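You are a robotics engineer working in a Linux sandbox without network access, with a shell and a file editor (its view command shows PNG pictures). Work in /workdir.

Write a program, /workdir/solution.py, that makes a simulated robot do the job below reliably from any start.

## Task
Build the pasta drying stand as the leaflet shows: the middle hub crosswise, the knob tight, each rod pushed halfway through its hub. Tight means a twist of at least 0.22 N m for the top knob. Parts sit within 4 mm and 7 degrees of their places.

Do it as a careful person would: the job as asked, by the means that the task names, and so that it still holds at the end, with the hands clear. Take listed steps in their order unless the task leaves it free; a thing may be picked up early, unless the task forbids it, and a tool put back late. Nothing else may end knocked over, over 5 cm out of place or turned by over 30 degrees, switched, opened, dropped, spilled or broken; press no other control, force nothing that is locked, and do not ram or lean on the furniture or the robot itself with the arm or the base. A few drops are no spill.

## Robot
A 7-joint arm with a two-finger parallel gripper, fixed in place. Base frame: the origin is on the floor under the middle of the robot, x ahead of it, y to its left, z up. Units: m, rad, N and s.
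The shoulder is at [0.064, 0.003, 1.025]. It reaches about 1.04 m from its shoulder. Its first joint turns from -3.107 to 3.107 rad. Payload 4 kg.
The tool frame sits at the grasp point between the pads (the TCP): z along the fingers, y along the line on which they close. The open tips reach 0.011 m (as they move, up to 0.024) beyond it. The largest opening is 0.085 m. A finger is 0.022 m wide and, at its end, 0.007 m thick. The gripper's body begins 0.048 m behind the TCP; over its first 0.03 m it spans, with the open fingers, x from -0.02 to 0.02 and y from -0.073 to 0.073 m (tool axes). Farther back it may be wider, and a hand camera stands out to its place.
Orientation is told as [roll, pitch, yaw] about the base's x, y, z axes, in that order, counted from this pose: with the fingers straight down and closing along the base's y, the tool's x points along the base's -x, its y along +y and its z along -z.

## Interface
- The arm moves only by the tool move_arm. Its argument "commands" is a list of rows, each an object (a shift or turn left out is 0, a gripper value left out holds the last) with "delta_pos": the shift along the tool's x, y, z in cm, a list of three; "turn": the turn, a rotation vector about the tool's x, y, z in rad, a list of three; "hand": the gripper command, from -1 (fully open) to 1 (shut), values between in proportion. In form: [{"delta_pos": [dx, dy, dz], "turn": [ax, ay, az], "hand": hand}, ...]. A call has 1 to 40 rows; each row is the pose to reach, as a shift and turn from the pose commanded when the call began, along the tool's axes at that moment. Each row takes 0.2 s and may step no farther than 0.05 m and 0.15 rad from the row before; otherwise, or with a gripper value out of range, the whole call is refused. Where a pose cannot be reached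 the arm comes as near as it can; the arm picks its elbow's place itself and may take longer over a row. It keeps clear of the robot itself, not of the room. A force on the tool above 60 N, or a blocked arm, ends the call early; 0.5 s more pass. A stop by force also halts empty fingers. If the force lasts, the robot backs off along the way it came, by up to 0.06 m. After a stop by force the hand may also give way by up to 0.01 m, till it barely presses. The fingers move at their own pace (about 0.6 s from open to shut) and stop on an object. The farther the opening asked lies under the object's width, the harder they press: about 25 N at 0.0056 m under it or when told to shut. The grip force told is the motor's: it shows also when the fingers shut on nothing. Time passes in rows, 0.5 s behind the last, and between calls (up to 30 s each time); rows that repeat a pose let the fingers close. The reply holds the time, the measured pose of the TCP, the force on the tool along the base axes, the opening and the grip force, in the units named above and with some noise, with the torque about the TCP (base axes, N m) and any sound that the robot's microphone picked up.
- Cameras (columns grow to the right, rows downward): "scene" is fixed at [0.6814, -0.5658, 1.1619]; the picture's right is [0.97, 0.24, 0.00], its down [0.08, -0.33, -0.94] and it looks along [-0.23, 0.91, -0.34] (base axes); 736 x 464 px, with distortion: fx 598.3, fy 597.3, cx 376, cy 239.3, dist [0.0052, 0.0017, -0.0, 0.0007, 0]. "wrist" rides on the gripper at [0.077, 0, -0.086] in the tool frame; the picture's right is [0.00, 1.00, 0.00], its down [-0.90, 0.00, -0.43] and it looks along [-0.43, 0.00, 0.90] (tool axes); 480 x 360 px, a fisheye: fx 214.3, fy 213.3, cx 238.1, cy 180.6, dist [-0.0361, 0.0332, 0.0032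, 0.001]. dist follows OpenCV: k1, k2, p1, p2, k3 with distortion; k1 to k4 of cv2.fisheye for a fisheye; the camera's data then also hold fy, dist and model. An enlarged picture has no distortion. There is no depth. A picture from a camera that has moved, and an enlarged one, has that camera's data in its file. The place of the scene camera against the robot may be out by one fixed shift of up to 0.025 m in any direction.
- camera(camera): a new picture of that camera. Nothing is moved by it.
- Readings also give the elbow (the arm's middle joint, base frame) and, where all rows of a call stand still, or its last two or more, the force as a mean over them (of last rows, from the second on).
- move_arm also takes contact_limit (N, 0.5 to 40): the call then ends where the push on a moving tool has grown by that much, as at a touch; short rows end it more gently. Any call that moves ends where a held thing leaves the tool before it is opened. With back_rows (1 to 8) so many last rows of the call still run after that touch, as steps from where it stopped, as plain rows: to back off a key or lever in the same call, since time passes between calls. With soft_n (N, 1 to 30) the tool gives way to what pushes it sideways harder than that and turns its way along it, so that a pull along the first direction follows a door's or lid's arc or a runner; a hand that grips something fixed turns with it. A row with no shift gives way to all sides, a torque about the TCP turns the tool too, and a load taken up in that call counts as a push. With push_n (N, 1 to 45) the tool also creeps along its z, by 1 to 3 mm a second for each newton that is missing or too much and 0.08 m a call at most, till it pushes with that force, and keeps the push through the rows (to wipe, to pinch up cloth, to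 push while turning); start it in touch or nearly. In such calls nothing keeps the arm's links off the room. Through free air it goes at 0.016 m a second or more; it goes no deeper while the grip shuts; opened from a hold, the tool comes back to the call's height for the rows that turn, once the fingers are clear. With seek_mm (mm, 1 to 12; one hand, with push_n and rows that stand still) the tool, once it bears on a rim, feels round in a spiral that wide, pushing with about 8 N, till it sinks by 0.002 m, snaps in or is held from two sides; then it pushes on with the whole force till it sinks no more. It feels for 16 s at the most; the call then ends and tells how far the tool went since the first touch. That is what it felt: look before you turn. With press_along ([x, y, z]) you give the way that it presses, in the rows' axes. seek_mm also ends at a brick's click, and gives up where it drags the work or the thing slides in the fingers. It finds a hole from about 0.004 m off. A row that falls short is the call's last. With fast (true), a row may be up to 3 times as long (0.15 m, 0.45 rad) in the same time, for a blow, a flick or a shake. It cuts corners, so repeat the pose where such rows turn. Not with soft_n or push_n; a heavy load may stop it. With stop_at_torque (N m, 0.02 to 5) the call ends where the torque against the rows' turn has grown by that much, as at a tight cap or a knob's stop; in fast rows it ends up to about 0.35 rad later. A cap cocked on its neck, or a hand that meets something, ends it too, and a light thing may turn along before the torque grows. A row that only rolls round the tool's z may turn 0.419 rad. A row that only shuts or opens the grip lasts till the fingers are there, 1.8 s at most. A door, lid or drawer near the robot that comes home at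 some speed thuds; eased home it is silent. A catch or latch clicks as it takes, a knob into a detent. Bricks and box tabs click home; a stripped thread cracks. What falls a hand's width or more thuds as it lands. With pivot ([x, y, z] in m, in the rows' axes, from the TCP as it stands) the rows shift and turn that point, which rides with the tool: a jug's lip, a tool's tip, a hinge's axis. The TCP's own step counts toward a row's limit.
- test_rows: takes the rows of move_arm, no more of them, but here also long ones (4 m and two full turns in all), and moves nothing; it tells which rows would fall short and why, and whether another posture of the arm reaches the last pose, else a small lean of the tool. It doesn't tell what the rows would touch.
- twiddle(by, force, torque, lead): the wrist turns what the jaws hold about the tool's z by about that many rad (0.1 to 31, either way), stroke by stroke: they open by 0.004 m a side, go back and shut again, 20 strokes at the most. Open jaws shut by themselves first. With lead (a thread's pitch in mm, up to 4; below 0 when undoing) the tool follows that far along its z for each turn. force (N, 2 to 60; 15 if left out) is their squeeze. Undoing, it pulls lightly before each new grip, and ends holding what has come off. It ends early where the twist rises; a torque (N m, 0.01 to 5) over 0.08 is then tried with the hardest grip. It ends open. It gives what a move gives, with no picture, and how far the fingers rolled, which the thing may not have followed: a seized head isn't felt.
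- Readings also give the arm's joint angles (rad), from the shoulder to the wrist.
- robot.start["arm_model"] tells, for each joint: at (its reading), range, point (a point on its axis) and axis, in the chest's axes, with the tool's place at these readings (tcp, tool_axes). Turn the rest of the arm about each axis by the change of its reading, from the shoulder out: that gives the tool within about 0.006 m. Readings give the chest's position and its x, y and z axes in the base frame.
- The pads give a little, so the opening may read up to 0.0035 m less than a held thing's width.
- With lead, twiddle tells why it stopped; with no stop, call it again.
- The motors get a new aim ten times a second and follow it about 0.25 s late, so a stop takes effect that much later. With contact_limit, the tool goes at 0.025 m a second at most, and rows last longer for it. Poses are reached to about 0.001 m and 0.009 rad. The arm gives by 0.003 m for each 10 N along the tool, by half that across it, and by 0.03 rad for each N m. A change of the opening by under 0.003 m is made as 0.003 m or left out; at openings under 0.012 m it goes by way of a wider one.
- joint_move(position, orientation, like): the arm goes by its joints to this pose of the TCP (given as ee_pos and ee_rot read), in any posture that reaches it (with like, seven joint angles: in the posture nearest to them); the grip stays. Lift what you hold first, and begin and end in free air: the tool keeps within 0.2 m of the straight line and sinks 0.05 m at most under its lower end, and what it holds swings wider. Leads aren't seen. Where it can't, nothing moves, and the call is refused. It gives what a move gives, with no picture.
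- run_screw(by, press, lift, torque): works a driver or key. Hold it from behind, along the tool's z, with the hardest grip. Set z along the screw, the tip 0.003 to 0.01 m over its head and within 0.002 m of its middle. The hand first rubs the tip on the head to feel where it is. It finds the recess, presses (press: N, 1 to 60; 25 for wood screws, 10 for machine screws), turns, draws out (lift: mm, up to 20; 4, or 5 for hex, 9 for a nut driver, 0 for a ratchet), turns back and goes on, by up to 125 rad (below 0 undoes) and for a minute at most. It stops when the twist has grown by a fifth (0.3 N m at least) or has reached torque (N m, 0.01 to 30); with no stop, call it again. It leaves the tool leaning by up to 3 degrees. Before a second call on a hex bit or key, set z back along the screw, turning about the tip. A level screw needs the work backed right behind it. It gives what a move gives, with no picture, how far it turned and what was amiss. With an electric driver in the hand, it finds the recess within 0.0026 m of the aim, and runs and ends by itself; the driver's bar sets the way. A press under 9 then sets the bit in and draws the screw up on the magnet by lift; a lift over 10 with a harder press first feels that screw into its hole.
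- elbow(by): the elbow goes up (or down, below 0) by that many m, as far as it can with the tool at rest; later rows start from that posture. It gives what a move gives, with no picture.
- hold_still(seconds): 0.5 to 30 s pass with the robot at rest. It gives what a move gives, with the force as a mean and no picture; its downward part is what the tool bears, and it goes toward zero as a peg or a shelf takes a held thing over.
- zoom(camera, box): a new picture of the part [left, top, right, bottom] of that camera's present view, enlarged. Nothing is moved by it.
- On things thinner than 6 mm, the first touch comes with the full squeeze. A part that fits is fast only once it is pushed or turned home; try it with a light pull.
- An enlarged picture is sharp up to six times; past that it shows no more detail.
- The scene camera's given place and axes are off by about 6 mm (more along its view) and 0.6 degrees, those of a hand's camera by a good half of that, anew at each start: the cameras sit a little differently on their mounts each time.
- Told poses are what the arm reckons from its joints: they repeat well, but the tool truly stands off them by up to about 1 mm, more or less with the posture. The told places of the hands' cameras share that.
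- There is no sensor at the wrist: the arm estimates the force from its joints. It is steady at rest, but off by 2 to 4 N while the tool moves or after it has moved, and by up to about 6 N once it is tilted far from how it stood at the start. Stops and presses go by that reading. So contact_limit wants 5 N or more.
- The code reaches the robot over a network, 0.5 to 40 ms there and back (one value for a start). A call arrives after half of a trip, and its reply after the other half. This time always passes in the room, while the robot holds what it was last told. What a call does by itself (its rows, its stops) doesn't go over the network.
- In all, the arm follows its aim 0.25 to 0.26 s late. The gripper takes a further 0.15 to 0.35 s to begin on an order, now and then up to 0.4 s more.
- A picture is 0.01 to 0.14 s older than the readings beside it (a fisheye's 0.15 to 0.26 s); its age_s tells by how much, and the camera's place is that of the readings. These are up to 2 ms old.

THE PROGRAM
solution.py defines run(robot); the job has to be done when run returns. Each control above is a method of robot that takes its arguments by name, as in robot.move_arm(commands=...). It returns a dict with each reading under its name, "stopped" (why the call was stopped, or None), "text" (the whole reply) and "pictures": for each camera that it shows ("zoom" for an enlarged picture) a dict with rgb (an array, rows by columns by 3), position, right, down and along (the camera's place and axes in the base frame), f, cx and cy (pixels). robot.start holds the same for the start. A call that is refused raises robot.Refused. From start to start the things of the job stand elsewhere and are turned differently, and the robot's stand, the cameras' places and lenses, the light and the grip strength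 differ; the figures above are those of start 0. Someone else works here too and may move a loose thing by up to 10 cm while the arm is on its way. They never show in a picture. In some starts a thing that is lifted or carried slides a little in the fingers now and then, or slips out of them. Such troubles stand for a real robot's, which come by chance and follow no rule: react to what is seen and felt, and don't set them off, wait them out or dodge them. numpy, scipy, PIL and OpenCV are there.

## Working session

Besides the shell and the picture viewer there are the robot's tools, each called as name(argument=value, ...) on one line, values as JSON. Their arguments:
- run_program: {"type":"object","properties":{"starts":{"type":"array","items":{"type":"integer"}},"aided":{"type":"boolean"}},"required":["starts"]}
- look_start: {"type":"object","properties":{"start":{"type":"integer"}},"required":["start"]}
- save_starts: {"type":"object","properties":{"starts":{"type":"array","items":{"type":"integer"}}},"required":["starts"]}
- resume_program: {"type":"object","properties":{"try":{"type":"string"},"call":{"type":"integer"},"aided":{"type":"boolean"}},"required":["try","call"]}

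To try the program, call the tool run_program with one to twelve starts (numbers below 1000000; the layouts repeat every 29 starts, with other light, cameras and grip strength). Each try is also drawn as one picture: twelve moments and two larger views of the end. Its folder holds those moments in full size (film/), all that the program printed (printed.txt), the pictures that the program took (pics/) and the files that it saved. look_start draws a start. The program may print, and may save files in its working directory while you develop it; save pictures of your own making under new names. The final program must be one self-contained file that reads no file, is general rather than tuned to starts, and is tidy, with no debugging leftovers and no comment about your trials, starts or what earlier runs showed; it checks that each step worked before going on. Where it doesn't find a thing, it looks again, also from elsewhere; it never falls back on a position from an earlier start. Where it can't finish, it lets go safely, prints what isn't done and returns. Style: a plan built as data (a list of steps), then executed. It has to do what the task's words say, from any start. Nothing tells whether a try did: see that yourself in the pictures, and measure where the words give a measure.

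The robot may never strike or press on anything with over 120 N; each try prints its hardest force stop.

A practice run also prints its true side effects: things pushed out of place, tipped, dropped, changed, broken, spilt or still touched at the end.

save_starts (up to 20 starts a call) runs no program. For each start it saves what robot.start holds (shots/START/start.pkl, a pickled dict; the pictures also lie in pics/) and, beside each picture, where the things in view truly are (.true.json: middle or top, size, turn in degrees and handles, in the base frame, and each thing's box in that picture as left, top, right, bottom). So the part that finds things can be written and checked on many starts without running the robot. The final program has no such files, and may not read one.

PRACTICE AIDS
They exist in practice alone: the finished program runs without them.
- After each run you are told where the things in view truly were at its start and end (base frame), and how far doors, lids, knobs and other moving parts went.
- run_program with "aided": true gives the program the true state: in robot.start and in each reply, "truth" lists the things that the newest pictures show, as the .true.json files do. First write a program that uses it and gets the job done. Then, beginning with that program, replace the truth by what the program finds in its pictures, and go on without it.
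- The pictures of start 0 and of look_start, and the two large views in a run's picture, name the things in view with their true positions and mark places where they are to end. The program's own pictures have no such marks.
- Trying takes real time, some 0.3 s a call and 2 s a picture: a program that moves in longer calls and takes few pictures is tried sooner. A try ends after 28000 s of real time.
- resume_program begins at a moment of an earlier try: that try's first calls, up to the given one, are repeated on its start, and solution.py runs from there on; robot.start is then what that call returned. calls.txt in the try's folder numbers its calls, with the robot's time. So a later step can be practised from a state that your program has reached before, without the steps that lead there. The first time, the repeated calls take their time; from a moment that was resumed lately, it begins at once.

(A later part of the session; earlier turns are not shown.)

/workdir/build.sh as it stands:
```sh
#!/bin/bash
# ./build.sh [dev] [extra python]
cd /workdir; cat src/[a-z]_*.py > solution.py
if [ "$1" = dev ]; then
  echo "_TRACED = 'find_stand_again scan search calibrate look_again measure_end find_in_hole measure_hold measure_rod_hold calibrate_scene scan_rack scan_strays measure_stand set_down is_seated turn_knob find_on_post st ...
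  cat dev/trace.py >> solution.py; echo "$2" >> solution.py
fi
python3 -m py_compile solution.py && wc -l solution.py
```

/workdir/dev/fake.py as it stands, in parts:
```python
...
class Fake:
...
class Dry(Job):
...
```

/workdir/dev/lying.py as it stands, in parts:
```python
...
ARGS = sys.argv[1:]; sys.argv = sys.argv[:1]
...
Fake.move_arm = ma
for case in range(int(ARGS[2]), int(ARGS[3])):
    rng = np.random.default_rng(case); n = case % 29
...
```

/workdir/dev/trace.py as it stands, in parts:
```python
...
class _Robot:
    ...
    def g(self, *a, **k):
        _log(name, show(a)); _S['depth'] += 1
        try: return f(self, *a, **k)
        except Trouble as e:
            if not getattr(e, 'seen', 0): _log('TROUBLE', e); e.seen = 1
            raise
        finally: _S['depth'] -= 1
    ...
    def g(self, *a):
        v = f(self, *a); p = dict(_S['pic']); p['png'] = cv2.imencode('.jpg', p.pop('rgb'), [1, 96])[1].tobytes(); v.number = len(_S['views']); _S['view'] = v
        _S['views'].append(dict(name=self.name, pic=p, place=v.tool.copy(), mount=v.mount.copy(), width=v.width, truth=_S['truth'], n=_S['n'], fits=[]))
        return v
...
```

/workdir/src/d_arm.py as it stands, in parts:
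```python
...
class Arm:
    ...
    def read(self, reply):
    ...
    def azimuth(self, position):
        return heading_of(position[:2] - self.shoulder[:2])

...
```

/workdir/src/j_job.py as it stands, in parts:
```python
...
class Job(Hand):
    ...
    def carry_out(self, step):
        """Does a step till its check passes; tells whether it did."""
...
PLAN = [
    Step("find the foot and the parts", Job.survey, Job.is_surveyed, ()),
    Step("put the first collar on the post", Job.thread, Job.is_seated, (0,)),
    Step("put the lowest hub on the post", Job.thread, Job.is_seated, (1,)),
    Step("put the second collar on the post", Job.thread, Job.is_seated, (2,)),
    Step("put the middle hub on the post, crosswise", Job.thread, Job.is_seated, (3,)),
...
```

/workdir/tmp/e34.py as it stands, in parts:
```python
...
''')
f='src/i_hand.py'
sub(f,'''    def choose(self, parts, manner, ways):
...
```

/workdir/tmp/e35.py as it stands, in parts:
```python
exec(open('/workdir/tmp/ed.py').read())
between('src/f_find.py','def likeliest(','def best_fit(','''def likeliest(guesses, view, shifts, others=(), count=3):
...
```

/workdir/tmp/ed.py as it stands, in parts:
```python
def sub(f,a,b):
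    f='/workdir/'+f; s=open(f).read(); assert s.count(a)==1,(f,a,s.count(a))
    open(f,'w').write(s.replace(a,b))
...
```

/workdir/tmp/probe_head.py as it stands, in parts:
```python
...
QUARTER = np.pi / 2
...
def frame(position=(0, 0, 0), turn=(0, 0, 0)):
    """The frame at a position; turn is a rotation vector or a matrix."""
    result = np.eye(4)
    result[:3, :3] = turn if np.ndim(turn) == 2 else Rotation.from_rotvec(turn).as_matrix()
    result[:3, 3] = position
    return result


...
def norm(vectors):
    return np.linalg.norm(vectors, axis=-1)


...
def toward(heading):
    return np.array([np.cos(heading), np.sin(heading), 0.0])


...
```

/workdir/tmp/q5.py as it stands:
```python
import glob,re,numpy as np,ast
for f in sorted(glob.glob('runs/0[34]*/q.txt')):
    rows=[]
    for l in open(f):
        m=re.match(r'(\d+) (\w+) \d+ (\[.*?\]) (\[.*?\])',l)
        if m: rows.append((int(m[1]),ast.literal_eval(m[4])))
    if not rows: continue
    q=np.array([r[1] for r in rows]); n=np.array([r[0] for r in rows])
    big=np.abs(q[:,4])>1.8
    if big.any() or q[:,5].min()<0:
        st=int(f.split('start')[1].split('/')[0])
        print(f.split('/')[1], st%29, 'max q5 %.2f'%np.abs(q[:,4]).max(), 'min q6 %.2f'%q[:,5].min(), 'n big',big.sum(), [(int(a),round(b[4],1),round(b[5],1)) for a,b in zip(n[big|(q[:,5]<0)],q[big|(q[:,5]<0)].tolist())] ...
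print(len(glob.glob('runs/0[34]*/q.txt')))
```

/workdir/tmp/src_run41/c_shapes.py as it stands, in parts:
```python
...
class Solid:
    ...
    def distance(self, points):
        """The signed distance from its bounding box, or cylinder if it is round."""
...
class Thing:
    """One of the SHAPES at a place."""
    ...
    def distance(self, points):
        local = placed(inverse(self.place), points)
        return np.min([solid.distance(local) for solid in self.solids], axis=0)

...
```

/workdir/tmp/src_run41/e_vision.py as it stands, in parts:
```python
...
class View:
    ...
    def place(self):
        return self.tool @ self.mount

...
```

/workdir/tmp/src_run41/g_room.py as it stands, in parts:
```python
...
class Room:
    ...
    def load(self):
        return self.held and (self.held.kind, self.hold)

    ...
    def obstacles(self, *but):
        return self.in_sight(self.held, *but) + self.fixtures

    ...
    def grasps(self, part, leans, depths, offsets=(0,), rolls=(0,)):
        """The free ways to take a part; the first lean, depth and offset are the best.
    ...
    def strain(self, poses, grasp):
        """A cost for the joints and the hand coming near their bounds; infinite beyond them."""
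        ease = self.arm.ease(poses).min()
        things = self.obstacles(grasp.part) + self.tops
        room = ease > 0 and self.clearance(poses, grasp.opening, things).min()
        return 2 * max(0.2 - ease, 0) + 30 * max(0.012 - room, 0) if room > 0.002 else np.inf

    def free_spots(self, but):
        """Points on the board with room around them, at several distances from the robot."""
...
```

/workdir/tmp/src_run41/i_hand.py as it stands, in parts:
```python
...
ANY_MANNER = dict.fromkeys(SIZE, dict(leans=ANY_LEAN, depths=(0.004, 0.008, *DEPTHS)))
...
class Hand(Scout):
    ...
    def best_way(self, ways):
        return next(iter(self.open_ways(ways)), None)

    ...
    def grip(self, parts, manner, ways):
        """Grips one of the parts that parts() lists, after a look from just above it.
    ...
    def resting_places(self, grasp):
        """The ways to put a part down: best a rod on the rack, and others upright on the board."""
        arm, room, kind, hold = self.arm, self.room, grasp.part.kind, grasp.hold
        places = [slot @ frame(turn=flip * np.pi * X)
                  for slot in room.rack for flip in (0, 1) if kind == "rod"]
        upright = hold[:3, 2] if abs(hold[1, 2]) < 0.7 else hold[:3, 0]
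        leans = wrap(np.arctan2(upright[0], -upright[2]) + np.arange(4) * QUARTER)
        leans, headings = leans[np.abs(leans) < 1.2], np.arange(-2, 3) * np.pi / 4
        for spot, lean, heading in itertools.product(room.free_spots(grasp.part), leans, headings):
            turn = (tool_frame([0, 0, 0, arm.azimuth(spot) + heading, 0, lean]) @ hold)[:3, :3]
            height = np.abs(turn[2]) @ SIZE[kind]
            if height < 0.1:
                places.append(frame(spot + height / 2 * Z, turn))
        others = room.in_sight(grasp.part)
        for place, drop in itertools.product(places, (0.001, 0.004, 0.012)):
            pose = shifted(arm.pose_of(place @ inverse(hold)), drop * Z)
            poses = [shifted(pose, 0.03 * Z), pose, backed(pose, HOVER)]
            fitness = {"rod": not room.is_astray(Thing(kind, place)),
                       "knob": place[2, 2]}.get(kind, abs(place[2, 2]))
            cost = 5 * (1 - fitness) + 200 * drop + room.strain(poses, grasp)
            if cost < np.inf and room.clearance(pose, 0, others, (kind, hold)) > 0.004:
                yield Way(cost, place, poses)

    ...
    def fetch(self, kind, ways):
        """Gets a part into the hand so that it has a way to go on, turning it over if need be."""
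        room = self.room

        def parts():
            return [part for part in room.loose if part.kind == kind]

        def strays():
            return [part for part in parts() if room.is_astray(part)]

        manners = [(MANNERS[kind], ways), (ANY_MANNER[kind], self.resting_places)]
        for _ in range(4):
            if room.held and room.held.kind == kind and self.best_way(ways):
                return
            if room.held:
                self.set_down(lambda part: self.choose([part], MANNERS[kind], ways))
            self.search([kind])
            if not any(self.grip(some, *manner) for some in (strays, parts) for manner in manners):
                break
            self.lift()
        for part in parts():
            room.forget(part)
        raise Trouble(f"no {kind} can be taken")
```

```bash
cd /workdir; cut -c1-260 tmp/ly_k12b.txt | tail -n +15; pgrep -af lying; for s in 327 356 385; do echo == $s; sed -n '/third collar/,/top hub on/p' runs/046_start$s/log.txt | grep -v "measure_hold\|look_again\|  fit\|hold v" | cut -c1-130 | head -60 | grep "close_on\|set_down\|TROUBLE\|release\|===" ; done; python3 tmp/q5.py | grep 046_ | cut -c1-200
```

```text
25 hub FAIL sets 11 q6 0.67 q5 0.51 short 0 328s h[77,0,w28,d8] SETDOWN >(138,0,0) h[138,0,w28,d8] SETDOWN >(183,0,0) h[183,0,w28,d8] SETDOWN >(84,0,0) h[84,0,w28,d8] no hub can be taken SETDOWN >(174,0,0) h[174,0,w28,d8] SETDOWN >(176,0,0) h[176,0,
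26 collar OK sets 1 q6 0.74 q5 0.73 short 0 16s c[-3,-28,w26,d20] SETDOWN >(158,0,61) c[158,20,w26,d12]
27 knob OK sets 2 q6 0.81 q5 0.63 short 0 400s k[0,-28,w38,d12] SETDOWN >(-40,0,61) k[-40,-28,w38,d8] SETDOWN >(-40,0,61) k[-30,0,w38,d10]
28 collar OK sets 1 q6 0.49 q5 1.08 short 0 27s c[23,40,w26,d24] SETDOWN >(-21,0,-49) c[-21,20,w26,d12]
29 hub OK sets 1 q6 0.45 q5 1.25 short 0 37s h[96,-28,w66,d4] SETDOWN >(-21,0,61) h[68,20,w40,d12]
30 collar OK sets 1 q6 0.66 q5 0.66 short 0 16s c[53,-28,w26,d20] SETDOWN >(156,0,61) c[156,20,w26,d12]
31 knob OK sets 0 q6 0.77 q5 1.44 short 0 22s k[152,-40,w38,d12]
32 collar OK sets 0 q6 0.87 q5 0.95 short 0 17s c[157,-40,w26,d24]
33 hub OK sets 1 q6 0.73 q5 0.92 short 0 35s h[-2,40,w66,d16] SETDOWN >(128,0,-49) h[128,20,w66,d12]
34 collar OK sets 1 q6 0.61 q5 0.81 short 0 20s c[-82,-28,w26,d20] SETDOWN >(-20,0,61) c[-20,20,w26,d12]
35 knob OK sets 2 q6 0.40 q5 0.72 short 0 134s k[-60,-28,w38,d12] SETDOWN >(-19,0,61) k[-19,-28,w38,d12] SETDOWN >(-19,0,61) k[-30,0,w38,d10]
36 collar OK sets 1 q6 0.74 q5 0.62 short 0 21s c[-33,40,w26,d20] SETDOWN >(-22,0,-49) c[-22,20,w26,d12]
37 hub OK sets 1 q6 0.37 q5 1.06 short 0 44s h[24,34,w66,d20] SETDOWN >(-7,0,-55) h[82,11,w40,d12]
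38 collar OK sets 1 q6 0.65 q5 1.03 short 0 15s c[-10,34,w26,d20] SETDOWN >(160,0,-55) c[160,20,w26,d12]
39 knob OK sets 0 q6 0.70 q5 2.08 short 0 12s k[185,-49,w38,d12]
40 collar OK sets 1 q6 0.38 q5 1.95 short 0 24s c[-98,-49,w26,d24] SETDOWN >(-45,0,40) c[-45,20,w26,d12]
41 hub OK sets 1 q6 0.34 q5 1.08 short 0 80s h[35,40,w66,d4] SETDOWN >(161,0,-49) h[161,20,w66,d12]
42 collar OK sets 2 q6 0.27 q5 1.63 short 0 63s c[51,10,w36,d16] SETDOWN >(98,0,10) c[188,-40,w26,d20] SETDOWN >(116,0,49) c[116,20,w26,d12]
43 knob OK sets 10 q6 0.26 q5 0.93 short 0 367s k[-30,-40,w38,d16] SETDOWN >(26,0,49) k[26,0,w38,d4] SETDOWN >(24,0,0) k[24,0,w38,d4] SETDOWN >(68,0,0) k[68,0,w38,d4] no knob can be taken SETDOWN >(26,0,0) k[26,0,w38,d4] SETDOWN >(68,0,0) k[68,0,w3
44 collar OK sets 1 q6 0.94 q5 0.46 short 0 17s c[-31,-28,w26,d20] SETDOWN >(-28,0,61) c[-28,20,w26,d12]
45 hub OK sets 1 q6 0.61 q5 0.59 short 0 36s h[-17,-40,w66,d4] SETDOWN >(170,0,49) h[170,20,w66,d12]
46 collar OK sets 1 q6 0.72 q5 0.67 short 0 68s c[8,0,w26,d16] SETDOWN >(142,0,0) c[142,-40,w26,d24]
47 knob OK sets 2 q6 0.51 q5 0.90 short 0 55s k[77,0,w38,d8] SETDOWN >(15,0,0) k[15,40,w38,d12] SETDOWN >(154,0,-49) k[149,0,w38,d10]
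48 collar OK sets 1 q6 0.26 q5 0.62 short 0 45s c[-85,-28,w26,d20] SETDOWN >(-35,0,61) c[-35,20,w26,d12]
49 hub FAIL sets 11 q6 0.77 q5 0.42 short 0 1252s h[-38,0,w28,d8] SETDOWN >(168,0,0) h[168,0,w28,d8] SETDOWN >(-11,0,0) h[-11,0,w28,d8] SETDOWN >(79,0,0) h[79,0,w28,d8] no hub can be taken SETDOWN >(86,0,0) h[86,0,w28,d8] SETDOWN >(-3,0,0) h[-3,0,w28
== 327
 472.9 #367  carry_out ===== put the third collar on the post (real 1424)
 489.4 #376    close_on collar [360 595 768] [118   0 -10] w 0.036 cost 1.17
 495.3 #379    set_down 
 511.4 #384     release 
 546.9 #392    close_on collar [222 547 781] [-17   0   0] w 0.036 cost 0.59
 553.0 #395    set_down 
 569.4 #401     release 
 612.6 #410    close_on collar [210 598 780] [30  0 40] w 0.026 cost 2.29
 618.4 #413    set_down 
 632.0 #420     release 
 645.8 #431    close_on collar [219 549 782] [-16   0  20] w 0.026 cost -0.04
 651.7 #434    TROUBLE no collar can be taken
 671.6 #448   release 
 676.7 #453  carry_out ===== put the top hub on the post (real 1838)
== 356
 300.1 #215  carry_out ===== put the third collar on the post (real 951)
 316.0 #224    close_on collar [360 596 769] [118   0 -10] w 0.036 cost 1.08
 321.8 #227    set_down 
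 337.5 #232     release 
 370.3 #240    close_on collar [224 548 781] [-17   0   0] w 0.036 cost 0.59
 376.3 #243    set_down 
 392.8 #249     release 
 431.5 #259    close_on collar [212 596 780] [30  0 40] w 0.026 cost 2.29
 437.3 #262    set_down 
 450.3 #268     release 
 462.6 #278    close_on collar [220 549 782] [-16   0  20] w 0.026 cost -0.04
 468.4 #281    TROUBLE no collar can be taken
 486.7 #293   release 
 491.5 #298  carry_out ===== put the top hub on the post (real 1244)
== 385
 312.9 #226  carry_out ===== put the third collar on the post (real 934)
 332.6 #237    close_on collar [360 595 768] [118   0 -10] w 0.036 cost 1.12
 338.8 #240    set_down 
 354.8 #245     release 
 389.6 #253    close_on collar [225 550 782] [-17   0   0] w 0.036 cost 0.59
 395.6 #256    set_down 
 412.4 #262     release 
 450.6 #271    close_on collar [213 600 781] [30  0 40] w 0.026 cost 2.28
 456.6 #274    set_down 
 470.4 #281     release 
 482.7 #291    close_on collar [221 550 782] [-17   0  20] w 0.026 cost -0.04
 488.8 #294    TROUBLE no collar can be taken
 508.2 #308   release 
 513.3 #313  carry_out ===== put the top hub on the post (real 1229)
```

```bash
cd /workdir && grep -B14 -A22 "did not close" runs/046_start373/log.txt | cut -c1-190
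```

```text
 233.1 #167    fit v59 foot 0.91 [323.4 426.6 751.3] moved [-0.4  0.2  0. ] [ 0.   0.  -0.4] err [ 0.4 -0.4 -0.7] tilt 0
 233.1 #167   go [ 326  425 1062] [148   0  20]
 247.1 #175   release 
 249.5 #177   go [417 368 947] [147   0  43]
 252.1 #180   fit v60 collar 0.91 [322.5 426.7 903. ] moved [-0.9  0.1 -0.3] [ 0.1  0.2 -0. ] err [ 0.5 -0.3 -1. ] tilt 0
 252.1 #180  carry_out ===== put the middle hub on the post, crosswise (real 902)
 252.1 #180   fetch 
 252.1 #180    search 
 253.6 #181    go [119 659 831] [77  0 20]
 260.2 #185    look_again 
 261.3 #187     fit v61 hub 0.97 [124.9 682.1 765.8] moved [ 0.2 -1.2  1. ] [0.  0.  0.3] err [ 1.9  0.1 -0.2] tilt 0
 261.3 #187    go [120 658 832] [78  0 20]
 264.0 #189    close_on hub [124 677 781] [78  0 20] w 0.040 cost 0.33
 266.2 #190     !! move_arm stopped in row 8: CONTACT None [0.1227, 0.6693, 0.802] 0.0577  
 267.4 #191     TROUBLE the fingers did not close on the part
 267.4 #191   fetch 
 267.4 #191    search 
 267.4 #191     go [ 131  510 1055] [78  0 25]
 271.5 #193     scan 
 272.5 #196      identify v63 hub 0.97 [155.5 681.9 765.3] moved [ -0.  -10.2  -8. ] [ 0.   0.  80.4] err [ 1.5 -0.1 -0.7] tilt 0
 272.5 #196    go [151 658 832] [80  0 20]
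 277.8 #198    look_again 
 278.8 #200     fit v64 hub 0.97 [154.9 682.1 765.7] moved [-0.6  0.2  0.5] [0. 0. 0.] err [ 0.9  0.1 -0.3] tilt 0
 278.8 #200    go [151 658 832] [80  0 20]
 280.0 #201    close_on hub [154 677 781] [80  0 20] w 0.040 cost 0.33
 285.8 #204   go [ 288  371 1064] [57  0 20]
 291.4 #207   measure_hold 
 292.4 #209   hold v65 hub 0.91 [ 291.1  376.3 1049.1] moved [-0.8  0.1 -0.2] [-0.7  0.3 -0. ] err [1.1 0.3 0.1] tilt 0
 292.4 #209   measure_stand 
 292.4 #210    fit v66 foot 0.90 [324.  426.7 751.3] moved [0.6 0.1 0. ] [0.  0.  0.6] err [ 1.  -0.3 -0.7] tilt 0
 292.4 #210   go [ 321  422 1061] [58  0 21]
 305.8 #218   release 
 308.2 #220   go [246 301 985] [58  0 25]
 310.8 #223   fit v67 hub 0.92 [324.2 427.  934.5] moved [ 0.3  0.3 -0.8] [ 0.  -0.1 -0.2] err [ 1.2  1.  -1.5] tilt 0
 310.8 #223  carry_out ===== put the third collar on the post (real 976)
 310.8 #223   fetch 
 310.8 #223    search 
```

```bash
cd /workdir && grep -n "SIZE\b.*=" src/c_shapes.py | head; sed -n '/^def hand_balls/,/^def part_balls/p' src/c_shapes.py; sed -n 1,60p src/c_shapes.py
cat > tmp/e3.py <<'EOF'
import sys
sys.argv=['x','0.12','9','0','0']
exec(open('/workdir/dev/lying.py').read())
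for n in (25,20):
    f = Fake(n); j = f.job = Dry(f); j.out = []; j.T = json.load(open(f'/workdir/shots/{n}/pics/000_scene.true.json'))['things']
    j.carry_out(PLAN[0]); r = j.room
    r.loose = [p for p in r.loose if p.kind != 'hub']
    for spot in r.free_spots(None):
        print(n, spot, min(p.distance(spot + 0.015 * Z) for p in r.obstacles()))
        for yaw in np.arange(4)*np.pi/4:
            turn = (frame(turn=(j.arm.azimuth(spot)+yaw+QUARTER) * Z) @ frame(turn=QUARTER * X))[:3, :3]
            part=Thing('hub', frame(spot + 0.02*Z, turn))
            G=[g for g in r.grasps(part, **ANY_MANNER['hub']) if g.width>0.05]
            print('   ', round(np.degrees(yaw)), sorted({(round(np.degrees(g.pose[3]-j.arm.azimuth(spot))), round(np.degrees(g.pose[5]))) for g in G if abs(g.pose[5])>0.4}))
EOF
python3 tmp/e3.py
```

```text
117:SIZE = {"collar": np.array([0.026, 0.026, 0.036]), "hub": np.array([0.066, 0.040, 0.028]),
144:    "collar": [block(SIZE["collar"], fillet=0.0007, colour="pale", marks=BLOCK_MARKS["collar"])],
145:    "hub": [block(SIZE["hub"], fillet=0.0007, colour="red", marks=BLOCK_MARKS["hub"])],
def hand_balls(width):
    """Balls that fill the hand at an opening: middles in the tool frame, and radii."""
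    tip = 0.024 - 0.057 * (1 - np.sqrt(1 - (width / 0.114 - 0.09) ** 2))
    face = width / 2
    finger = [(x, face + 0.0035, tip - back, 0.0036)
              for x in (-0.008, 0, 0.008) for back in (0.003, 0.009, 0.015)]
    knuckle, joint = (face + 0.0235, tip - 0.051), (0.058, -0.063 - 0.28 * width)
    for x in (-0.005, 0.005):
        finger += [(x, face + 0.0065, tip - back, 0.0066) for back in (0.024, 0.034)]
        finger += [(2 * x, face + 0.012, tip - 0.044, 0.009)]
        finger += [(x, *at, 0.009) for at in np.linspace(knuckle, joint, 4)]
    palm = [(x, y, z, 0.013) for x in (-0.009, 0.009) for y in (0, 0.018, 0.036)
            for z in (-0.061, -0.08)]
    box = [(-0.047, 0.008, z, 0.013) for z in (-0.085, -0.103)]
    cameras = [(0.081, 0.004, -0.096, 0.021), (0.055, 0.004, -0.115, 0.018)]
    cameras += [(0.072, y, -0.148, 0.018) for y in (0.01, 0.032)]
    half = np.array(finger + palm + box + cameras)
    wrist = [(0, 0, z, 0.041 if z > -0.14 else 0.05) for z in np.linspace(-0.115, -0.31, 7)]
    balls = np.r_[half, half * [1, -1, 1, 1], wrist]
    return balls[:, :3], balls[:, 3]


def part_balls(kind):

# ---------------------------------------------------------------- shapes

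def circle(radius, z=0.0, count=48):
    angles = np.linspace(0, 2 * np.pi, count, endpoint=False)
    radius = radius / np.cos(np.pi / count) ** 0.5
    return np.c_[radius * np.cos(angles), radius * np.sin(angles), np.full(count, z)]


def square(side, z):
    return np.array([[1, 1, 0], [-1, 1, 0], [-1, -1, 0], [1, -1, 0]]) * side / 2 + z * Z


def both_faces(loop, normal):
    """A mark on one face, and its mirror image on the opposite face."""
    return [(loop, normal), (loop * (1 - 2 * np.abs(normal)), -normal)]


def creases(size):
    """The edges of a block, each as a mark on two faces."""
    half, marks = np.array(size) / 2 - 0.0002, []
    for one, other in itertools.combinations([X, Y, Z, -X, -Y, -Z], 2):
        if one @ other == 0:
            ends = one + other + np.outer([-0.9, 0.9], np.cross(one, other))
            marks.append((ends * half, np.array([one, other])))
    return marks


class Solid:
    """The convex hull of points, grown by a fillet. Marks are loops drawn on its faces."""

    def __init__(self, points, fillet=0.0, marks=(), colour=None, is_round=False):
        self.points, self.fillet, self.marks = np.array(points, float), fillet, marks
        self.colour, self.is_round = colour, is_round
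        low, high = self.points.min(0), self.points.max(0)
        self.middle, self.half = (low + high) / 2, (high - low) / 2

    def distance(self, points):
        """The signed distance from its bounding box, or cylinder if it is round."""
        offset = np.abs(points - self.middle)
        if self.is_round:
            beyond = np.stack([norm(offset[..., :2]), offset[..., 2]], -1) - self.half[1:]
        else:
            beyond = offset - self.half
        return norm(np.maximum(beyond, 0)) + np.minimum(beyond.max(-1), 0) - self.fillet

    def rim(self, eye):
        """The loop of points that bounds it as seen from the eye."""
        rays = self.points - eye
        axis = unit(unit(rays).mean(0))
        right = unit(np.cross(axis, np.eye(3)[np.argmin(np.abs(axis))]))
        flat = rays @ np.c_[right, np.cross(axis, right)] / np.maximum(rays @ axis, 1e-3)[:, None]
        return self.points[cv2.convexHull(flat.astype(np.float32), returnPoints=False)[:, 0]]

    def hides(self, points, eye, margin):
        rim = self.rim(eye)
        outward = unit(np.cross(np.roll(rim, -1, 0) - rim, rim - eye))
        sight = unit(points - eye)
        inside = (sight @ outward.T).max(1) * norm(self.middle - eye) < self.fillet + margin
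        gaps = self.distance(points)
25 [0.09 0.48 0.75] 0.10551477271123655
    0 [(0, -29)]
    45 [(-135, -50), (-135, -40), (-135, -29), (45, -29), (45, 29)]
    90 [(-90, -29), (90, 29), (90, 34)]
    135 [(-45, -40), (-45, -29)]
25 [0.03 0.56 0.75] 0.0943313558894312
    0 []
    45 [(-135, -50), (-135, -40), (-135, -29), (45, 29), (45, 34), (45, 40)]
    90 [(-90, -40), (-90, -29), (90, 29), (90, 34), (90, 40), (90, 50)]
    135 [(-45, -29)]
25 [0.13 0.66 0.75] 0.05591140528679049
    0 []
    45 [(-135, -40), (-135, -29), (45, 29), (45, 34), (45, 40)]
    90 [(-90, -29), (-90, 29), (90, -29), (90, 29), (90, 34), (90, 40)]
    135 [(-45, 29), (135, -29)]
20 [0.1  0.52 0.75] 0.10314510604998428
    0 [(0, -29)]
    45 [(-135, -40), (-135, -29), (45, -29), (45, 29), (45, 34)]
    90 [(-90, -40), (-90, -29), (90, 29), (90, 34), (90, 40)]
    135 [(-45, -40), (-45, -29)]
20 [0.17 0.56 0.75] 0.12405262075220638
    0 []
    45 [(-135, -50), (-135, -40), (-135, -29), (45, -29), (45, 29), (45, 34), (45, 40)]
    90 [(-90, -40), (-90, -29), (-90, 29), (-90, 34), (90, -29), (90, 29), (90, 34), (90, 40)]
    135 [(-45, -29), (-45, 29), (-45, 34), (135, -29)]
20 [0.19 0.65 0.75] 0.09016621251093324
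    0 []
    45 [(-135, -29), (45, 29), (45, 34)]
    90 [(-90, -40), (-90, -29), (-90, 29), (-90, 34), (-90, 40), (90, -40), (90, -29), (90, 29), (90, 34), (90, 40)]
    135 [(-45, 29), (-45, 34), (-45, 40), (135, -40), (135, -29)]
```

```bash
cd /workdir && cat > tmp/e3.py <<'EOF'
import sys
sys.argv=['x','0.12','9','0','0']
exec(open('/workdir/dev/lying.py').read())
for n in (25,20):
    f = Fake(n); j = f.job = Dry(f); j.out = []; j.T = json.load(open(f'/workdir/shots/{n}/pics/000_scene.true.json'))['things']
    j.carry_out(PLAN[0]); r = j.room
    r.loose = [p for p in r.loose if p.kind != 'hub']
    spots=r.free_spots(None); print(spots)
    for spot in spots[1:2]:
        for yaw in (np.pi/2,):
            turn = (frame(turn=(j.arm.azimuth(spot)+yaw+QUARTER) * Z) @ frame(turn=QUARTER * X))[:3, :3]
            part=Thing('hub', frame(spot + 0.02*Z, turn))
            G=[g for g in r.grasps(part, **ANY_MANNER['hub'])]
            for g in sorted(G,key=lambda g:g.cost):
              if (abs(g.pose[5])>0.4 and g.width>0.05) or g is min(G,key=lambda g:g.cost):
                W=sorted(j.resting_places(g),key=lambda w:w.cost)
                print('   ', round(np.degrees(g.pose[3]-j.arm.azimuth(spot))), round(np.degrees(g.pose[5])), g.width, round(norm(g.hold[:3,3])*1000), 'cost %.2f'%g.cost, [('%.2f'%w.cost, round(abs(w.place[2,2])), np.degrees(w.poses[1][3:]).round()) for w in W[:1]])
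EOF
python3 tmp/e3.py
```

```text
[array([0.09, 0.48, 0.75]), array([0.03, 0.56, 0.75]), array([0.13, 0.66, 0.75])]
    0 0 0.028 8 cost 1.82 [('5.34', 0, array([-3.,  0.,  0.]))]
    -90 -29 0.066 4 cost 2.89 [('5.24', 0, array([  3.,   0., -29.]))]
    -90 -29 0.066 8 cost 3.05 [('5.20', 0, array([  3.,   0., -29.]))]
    -90 -29 0.066 12 cost 3.20 [('5.20', 0, array([  3.,   0., -29.]))]
    90 29 0.066 4 cost 3.30 [('5.24', 0, array([183.,   0.,  29.]))]
    -90 -29 0.066 16 cost 3.35 [('5.20', 0, array([  3.,   0., -29.]))]
    90 29 0.066 8 cost 3.46 [('5.20', 0, array([183.,   0.,  29.]))]
    -90 -29 0.066 20 cost 3.51 [('5.20', 0, array([  3.,   0., -29.]))]
    90 34 0.066 4 cost 3.52 [('5.26', 0, array([138.,   0.,  34.]))]
    90 29 0.066 12 cost 3.61 [('5.20', 0, array([183.,   0.,  29.]))]
    -90 -29 0.066 24 cost 3.66 [('5.20', 0, array([  3.,   0., -29.]))]
    90 34 0.066 8 cost 3.67 [('5.20', 0, array([138.,   0.,  34.]))]
    90 40 0.066 4 cost 3.76 [('5.27', 0, array([129.,  -0.,  40.]))]
    90 29 0.066 16 cost 3.77 [('5.20', 0, array([183.,   0.,  29.]))]
    90 34 0.066 12 cost 3.83 [('5.20', 0, array([138.,  -0.,  34.]))]
    90 40 0.066 8 cost 3.90 [('5.21', 0, array([183.,   0.,  40.]))]
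    90 29 0.066 20 cost 3.92 [('5.20', 0, array([138.,   0.,  29.]))]
    90 34 0.066 16 cost 3.98 [('5.20', 0, array([138.,  -0.,  34.]))]
    90 40 0.066 12 cost 4.05 [('5.21', 0, array([183.,   0.,  40.]))]
    90 29 0.066 24 cost 4.07 [('5.20', 0, array([183.,   0.,  29.]))]
    -90 -40 0.066 24 cost 4.09 [('2.56', 1, array([183.,   0.,  50.]))]
    90 34 0.066 20 cost 4.13 [('5.20', 0, array([138.,   0.,  34.]))]
    -90 -40 0.066 20 cost 4.15 [('2.65', 1, array([183.,   0.,  50.]))]
    -90 -40 0.066 16 cost 4.19 [('2.73', 1, array([183.,   0.,  50.]))]
    90 40 0.066 16 cost 4.20 [('5.20', 0, array([183.,   0.,  40.]))]
    90 34 0.066 24 cost 4.29 [('5.20', 0, array([138.,   0.,  34.]))]
    90 40 0.066 20 cost 4.35 [('5.20', 0, array([183.,   0.,  40.]))]
    90 40 0.066 24 cost 4.50 [('5.20', 0, array([183.,   0.,  40.]))]
    90 50 0.066 24 cost 5.24 [('0.25', 1, array([ 42.,   0., -40.]))]
    90 50 0.066 20 cost 5.24 [('0.22', 1, array([ 42.,   0., -40.]))]
[array([0.1 , 0.52, 0.75]), array([0.17, 0.56, 0.75]), array([0.19, 0.65, 0.75])]
    0 0 0.028 8 cost 0.89 [('5.34', 0, array([-4.,  0.,  0.]))]
    -90 -29 0.066 4 cost 2.21 [('5.24', 0, array([ -4.,   0., -29.]))]
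    -90 -29 0.066 8 cost 2.36 [('5.20', 0, array([ -4.,   0., -29.]))]
    -90 29 0.066 4 cost 2.44 [('5.24', 0, array([131.,   0.,  29.]))]
    -90 -29 0.066 12 cost 2.51 [('5.20', 0, array([ -4.,   0., -29.]))]
    90 29 0.066 4 cost 2.56 [('5.24', 0, array([131.,  -0.,  29.]))]
    -90 29 0.066 8 cost 2.59 [('5.20', 0, array([131.,   0.,  29.]))]
    -90 -29 0.066 16 cost 2.67 [('5.20', 0, array([ -4.,   0., -29.]))]
    90 29 0.066 8 cost 2.71 [('5.20', 0, array([131.,   0.,  29.]))]
    -90 -40 0.066 4 cost 2.72 [('5.27', 0, array([ -4.,  -0., -40.]))]
    -90 34 0.066 4 cost 2.75 [('5.26', 0, array([124.,   0.,  34.]))]
    -90 29 0.066 12 cost 2.75 [('5.20', 0, array([131.,   0.,  29.]))]
    90 34 0.066 4 cost 2.77 [('5.26', 0, array([124.,   0.,  34.]))]
    -90 -29 0.066 20 cost 2.82 [('5.20', 0, array([ -4.,   0., -29.]))]
    90 29 0.066 12 cost 2.87 [('5.20', 0, array([131.,   0.,  29.]))]
    -90 -40 0.066 8 cost 2.87 [('5.20', 0, array([ -4.,  -0., -40.]))]
    90 -29 0.066 4 cost 2.91 [('5.24', 0, array([ -4.,   0., -29.]))]
    -90 34 0.066 8 cost 2.91 [('5.20', 0, array([124.,   0.,  34.]))]
    -90 29 0.066 16 cost 2.91 [('5.20', 0, array([131.,   0.,  29.]))]
    90 34 0.066 8 cost 2.93 [('5.20', 0, array([124.,   0.,  34.]))]
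    -90 -29 0.066 24 cost 2.98 [('5.20', 0, array([ -4.,   0., -29.]))]
    90 29 0.066 16 cost 3.02 [('5.20', 0, array([131.,   0.,  29.]))]
    -90 -40 0.066 12 cost 3.04 [('5.20', 0, array([ -4.,  -0., -40.]))]
    90 -29 0.066 8 cost 3.07 [('5.20', 0, array([ 41.,   0., -29.]))]
    -90 29 0.066 20 cost 3.07 [('5.20', 0, array([131.,   0.,  29.]))]
    90 40 0.066 4 cost 3.08 [('5.27', 0, array([168.,   0.,  40.]))]
    90 34 0.066 12 cost 3.08 [('5.20', 0, array([124.,   0.,  34.]))]
    90 29 0.066 20 cost 3.18 [('5.20', 0, array([131.,   0.,  29.]))]
    -90 -40 0.066 16 cost 3.19 [('5.20', 0, array([ -4.,  -0., -40.]))]
    90 40 0.066 8 cost 3.22 [('5.20', 0, array([168.,   0.,  40.]))]
    90 -29 0.066 12 cost 3.22 [('5.20', 0, array([ -4.,   0., -29.]))]
    -90 29 0.066 24 cost 3.23 [('5.20', 0, array([131.,   0.,  29.]))]
    90 34 0.066 16 cost 3.24 [('5.20', 0, array([124.,   0.,  34.]))]
    -90 -40 0.066 20 cost 3.33 [('5.20', 0, array([ -4.,  -0., -40.]))]
    90 29 0.066 24 cost 3.33 [('5.20', 0, array([131.,  -0.,  29.]))]
    90 -29 0.066 16 cost 3.38 [('5.20', 0, array([ -4.,   0., -29.]))]
    90 40 0.066 12 cost 3.39 [('5.20', 0, array([168.,   0.,  40.]))]
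    90 34 0.066 20 cost 3.39 [('5.20', 0, array([124.,   0.,  34.]))]
    -90 -40 0.066 24 cost 3.46 [('5.20', 0, array([ -4.,  -0., -40.]))]
    90 40 0.066 16 cost 3.54 [('5.20', 0, array([168.,   0.,  40.]))]
    90 -29 0.066 20 cost 3.54 [('5.20', 0, array([ -4.,   0., -29.]))]
    90 34 0.066 24 cost 3.55 [('5.20', 0, array([124.,   0.,  34.]))]
    90 40 0.066 20 cost 3.68 [('5.20', 0, array([168.,   0.,  40.]))]
    90 -29 0.066 24 cost 3.70 [('5.20', 0, array([ -4.,   0., -29.]))]
    90 40 0.066 24 cost 3.81 [('5.20', 0, array([168.,   0.,  40.]))]
```

```bash
cd /workdir && cp -r src tmp/src_run46 && python3 - <<'EOF'
exec(open('/workdir/tmp/ed.py').read())
sub('src/i_hand.py','''        """The ways to put a part down: best a rod on the rack, and others upright on the board."""
''','''        """The ways to put a part down: best a rod on the rack, and others upright on the board.

        A part that is left lying should not point along the arm, or it is hard to tip up later.
        """
''')
sub('src/i_hand.py','''            cost = 5 * (1 - fitness) + 200 * drop + room.strain(poses, grasp)
''','''            along_arm = (place[:3, 2] @ toward(arm.azimuth(pose))) ** 4 * (kind != "rod")
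            cost = 10 * (1 - fitness) + 0.6 * along_arm + 200 * drop + room.strain(poses, grasp)
''')
sub('src/i_hand.py','''        for _ in range(4):
            if room.held and room.held.kind == kind and self.best_way(ways):
''','''        for grips in itertools.count():
            if room.held and room.held.kind == kind and self.best_way(ways):
''')
sub('src/i_hand.py','''            if not any(self.grip(some, *manner) for some in (strays, parts) for manner in manners):
                break
''','''            if grips > 4 or not any(self.grip(some, *manner)
                                    for some in (strays, parts) for manner in manners):
                break
''')
s=open('dev/lying.py').read()
s=s.replace("for case in range(int(ARGS[2]), int(ARGS[3])):","for case in map(int, ARGS[2:]):")
open('dev/lying.py','w').write(s)
EOF
awk 'length>100' src/*.py; ./build.sh
(timeout 570 python3 dev/lying.py 0.12 9 25 0 5 16 21 43 3 33 37 41 > tmp/ly_a.txt 2>&1 &) ; timeout 570 python3 dev/lying.py 0.12 9 49 9 42 23 46 7 1 13 17 29 45 47 19 > tmp/ly_b.txt 2>&1; cat tmp/ly_a.txt tmp/ly_b.txt | cut -c1-220
```

```text
2074 solution.py
25 hub OK sets 2 q6 0.44 q5 0.91 short 0 55s h[77,0,w28,d8] SETDOWN >(39,0,0) h[-50,-40,w66,d16] SETDOWN >(183,0,49) h[183,20,w66,d12]
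0 collar OK sets 2 q6 0.33 q5 1.12 short 0 35s c[-66,0,w36,d16] SETDOWN >(102,0,0) c[192,-28,w26,d20] SETDOWN >(-32,0,61) c[-32,20,w26,d12]
5 hub OK sets 2 q6 0.43 q5 0.84 short 0 71s h[-33,0,w28,d8] SETDOWN >(121,0,0) h[31,40,w66,d4] SETDOWN >(166,0,-49) h[76,20,w40,d16]
16 collar OK sets 2 q6 0.78 q5 0.62 short 0 43s c[-16,0,w36,d16] SETDOWN >(115,0,0) c[25,-40,w26,d20] SETDOWN >(-20,0,49) c[-20,20,w26,d12]
21 hub OK sets 2 q6 0.31 q5 1.79 short 0 74s h[-2,0,w28,d8] SETDOWN >(1,0,0) h[-88,-49,w66,d12] SETDOWN >(128,0,40) h[128,20,w66,d12]
43 knob OK sets 1 q6 0.90 q5 0.83 short 0 113s k[-30,-40,w38,d16] SETDOWN >(-18,0,49) k[-18,-40,w38,d16]
3 knob OK sets 1 q6 0.41 q5 0.95 short 0 118s k[-60,-28,w38,d16] SETDOWN >(-39,0,61) k[-39,-40,w38,d8]
33 hub OK sets 1 q6 0.73 q5 0.92 short 0 32s h[-2,40,w66,d16] SETDOWN >(128,0,-49) h[128,20,w66,d12]
49 hub OK sets 4 q6 0.54 q5 1.59 short 0 147s h[-38,0,w28,d8] SETDOWN >(123,0,0) h[123,0,w28,d8] SETDOWN >(33,0,0) h[33,0,w28,d8] SETDOWN >(34,0,0) h[-55,-49,w66,d8] SETDOWN >(169,0,40) h[169,20,w66,d12]
9 hub OK sets 2 q6 0.25 q5 1.08 short 0 70s h[-5,0,w28,d8] SETDOWN >(19,0,0) h[109,-28,w66,d4] SETDOWN >(176,0,61) h[86,20,w40,d12]
42 collar OK sets 2 q6 0.49 q5 1.61 short 0 32s c[51,10,w36,d16] SETDOWN >(8,0,10) c[-81,-40,w26,d20] SETDOWN >(-18,0,49) c[-18,20,w26,d12]
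23 knob OK sets 1 q6 0.73 q5 1.65 short 0 30s k[87,0,w38,d8] SETDOWN >(-12,0,0) k[167,-40,w38,d12]
46 collar OK sets 2 q6 0.24 q5 1.28 short 0 48s c[8,0,w26,d16] SETDOWN >(97,0,0) c[97,40,w26,d20] SETDOWN >(133,0,-49) c[133,20,w26,d12]
7 knob OK sets 1 q6 0.57 q5 1.65 short 0 30s k[91,0,w38,d8] SETDOWN >(114,0,0) k[-65,-40,w38,d12]
1 hub OK sets 1 q6 0.63 q5 0.56 short 0 36s h[-38,-40,w66,d12] SETDOWN >(171,0,49) h[171,20,w66,d12]
13 hub OK sets 1 q6 0.54 q5 0.78 short 0 11s h[-49,-40,w66,d4] SETDOWN >(177,0,49) h[177,20,w66,d12]
17 hub OK sets 1 q6 0.58 q5 0.49 short 0 35s h[64,-28,w66,d4] SETDOWN >(-21,0,61) h[-21,20,w66,d12]
29 hub OK sets 1 q6 0.45 q5 1.25 short 0 36s h[96,-28,w66,d4] SETDOWN >(-21,0,61) h[68,20,w40,d12]
45 hub OK sets 1 q6 0.61 q5 0.59 short 0 26s h[-17,-40,w66,d4] SETDOWN >(170,0,49) h[170,20,w66,d12]
47 knob OK sets 3 q6 0.63 q5 0.95 short 0 43s k[77,0,w38,d8] SETDOWN >(105,0,0) k[105,0,w38,d8] SETDOWN >(-17,0,0) k[-17,40,w38,d12] SETDOWN >(154,0,-49) k[150,0,w38,d10]
```

```bash
cd /workdir && pkill -f lying.py; ./build.sh; cp solution.py tmp/solution_run47.py; rm -rf tmp/src_run47; cp -r src tmp/src_run47; md5sum solution.py; grep -c "_log\|pickle\|truth" solution.py
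```

```text
2074 solution.py
fc30ab374a4a98fe9243cea26bb71fdb  solution.py
0
```

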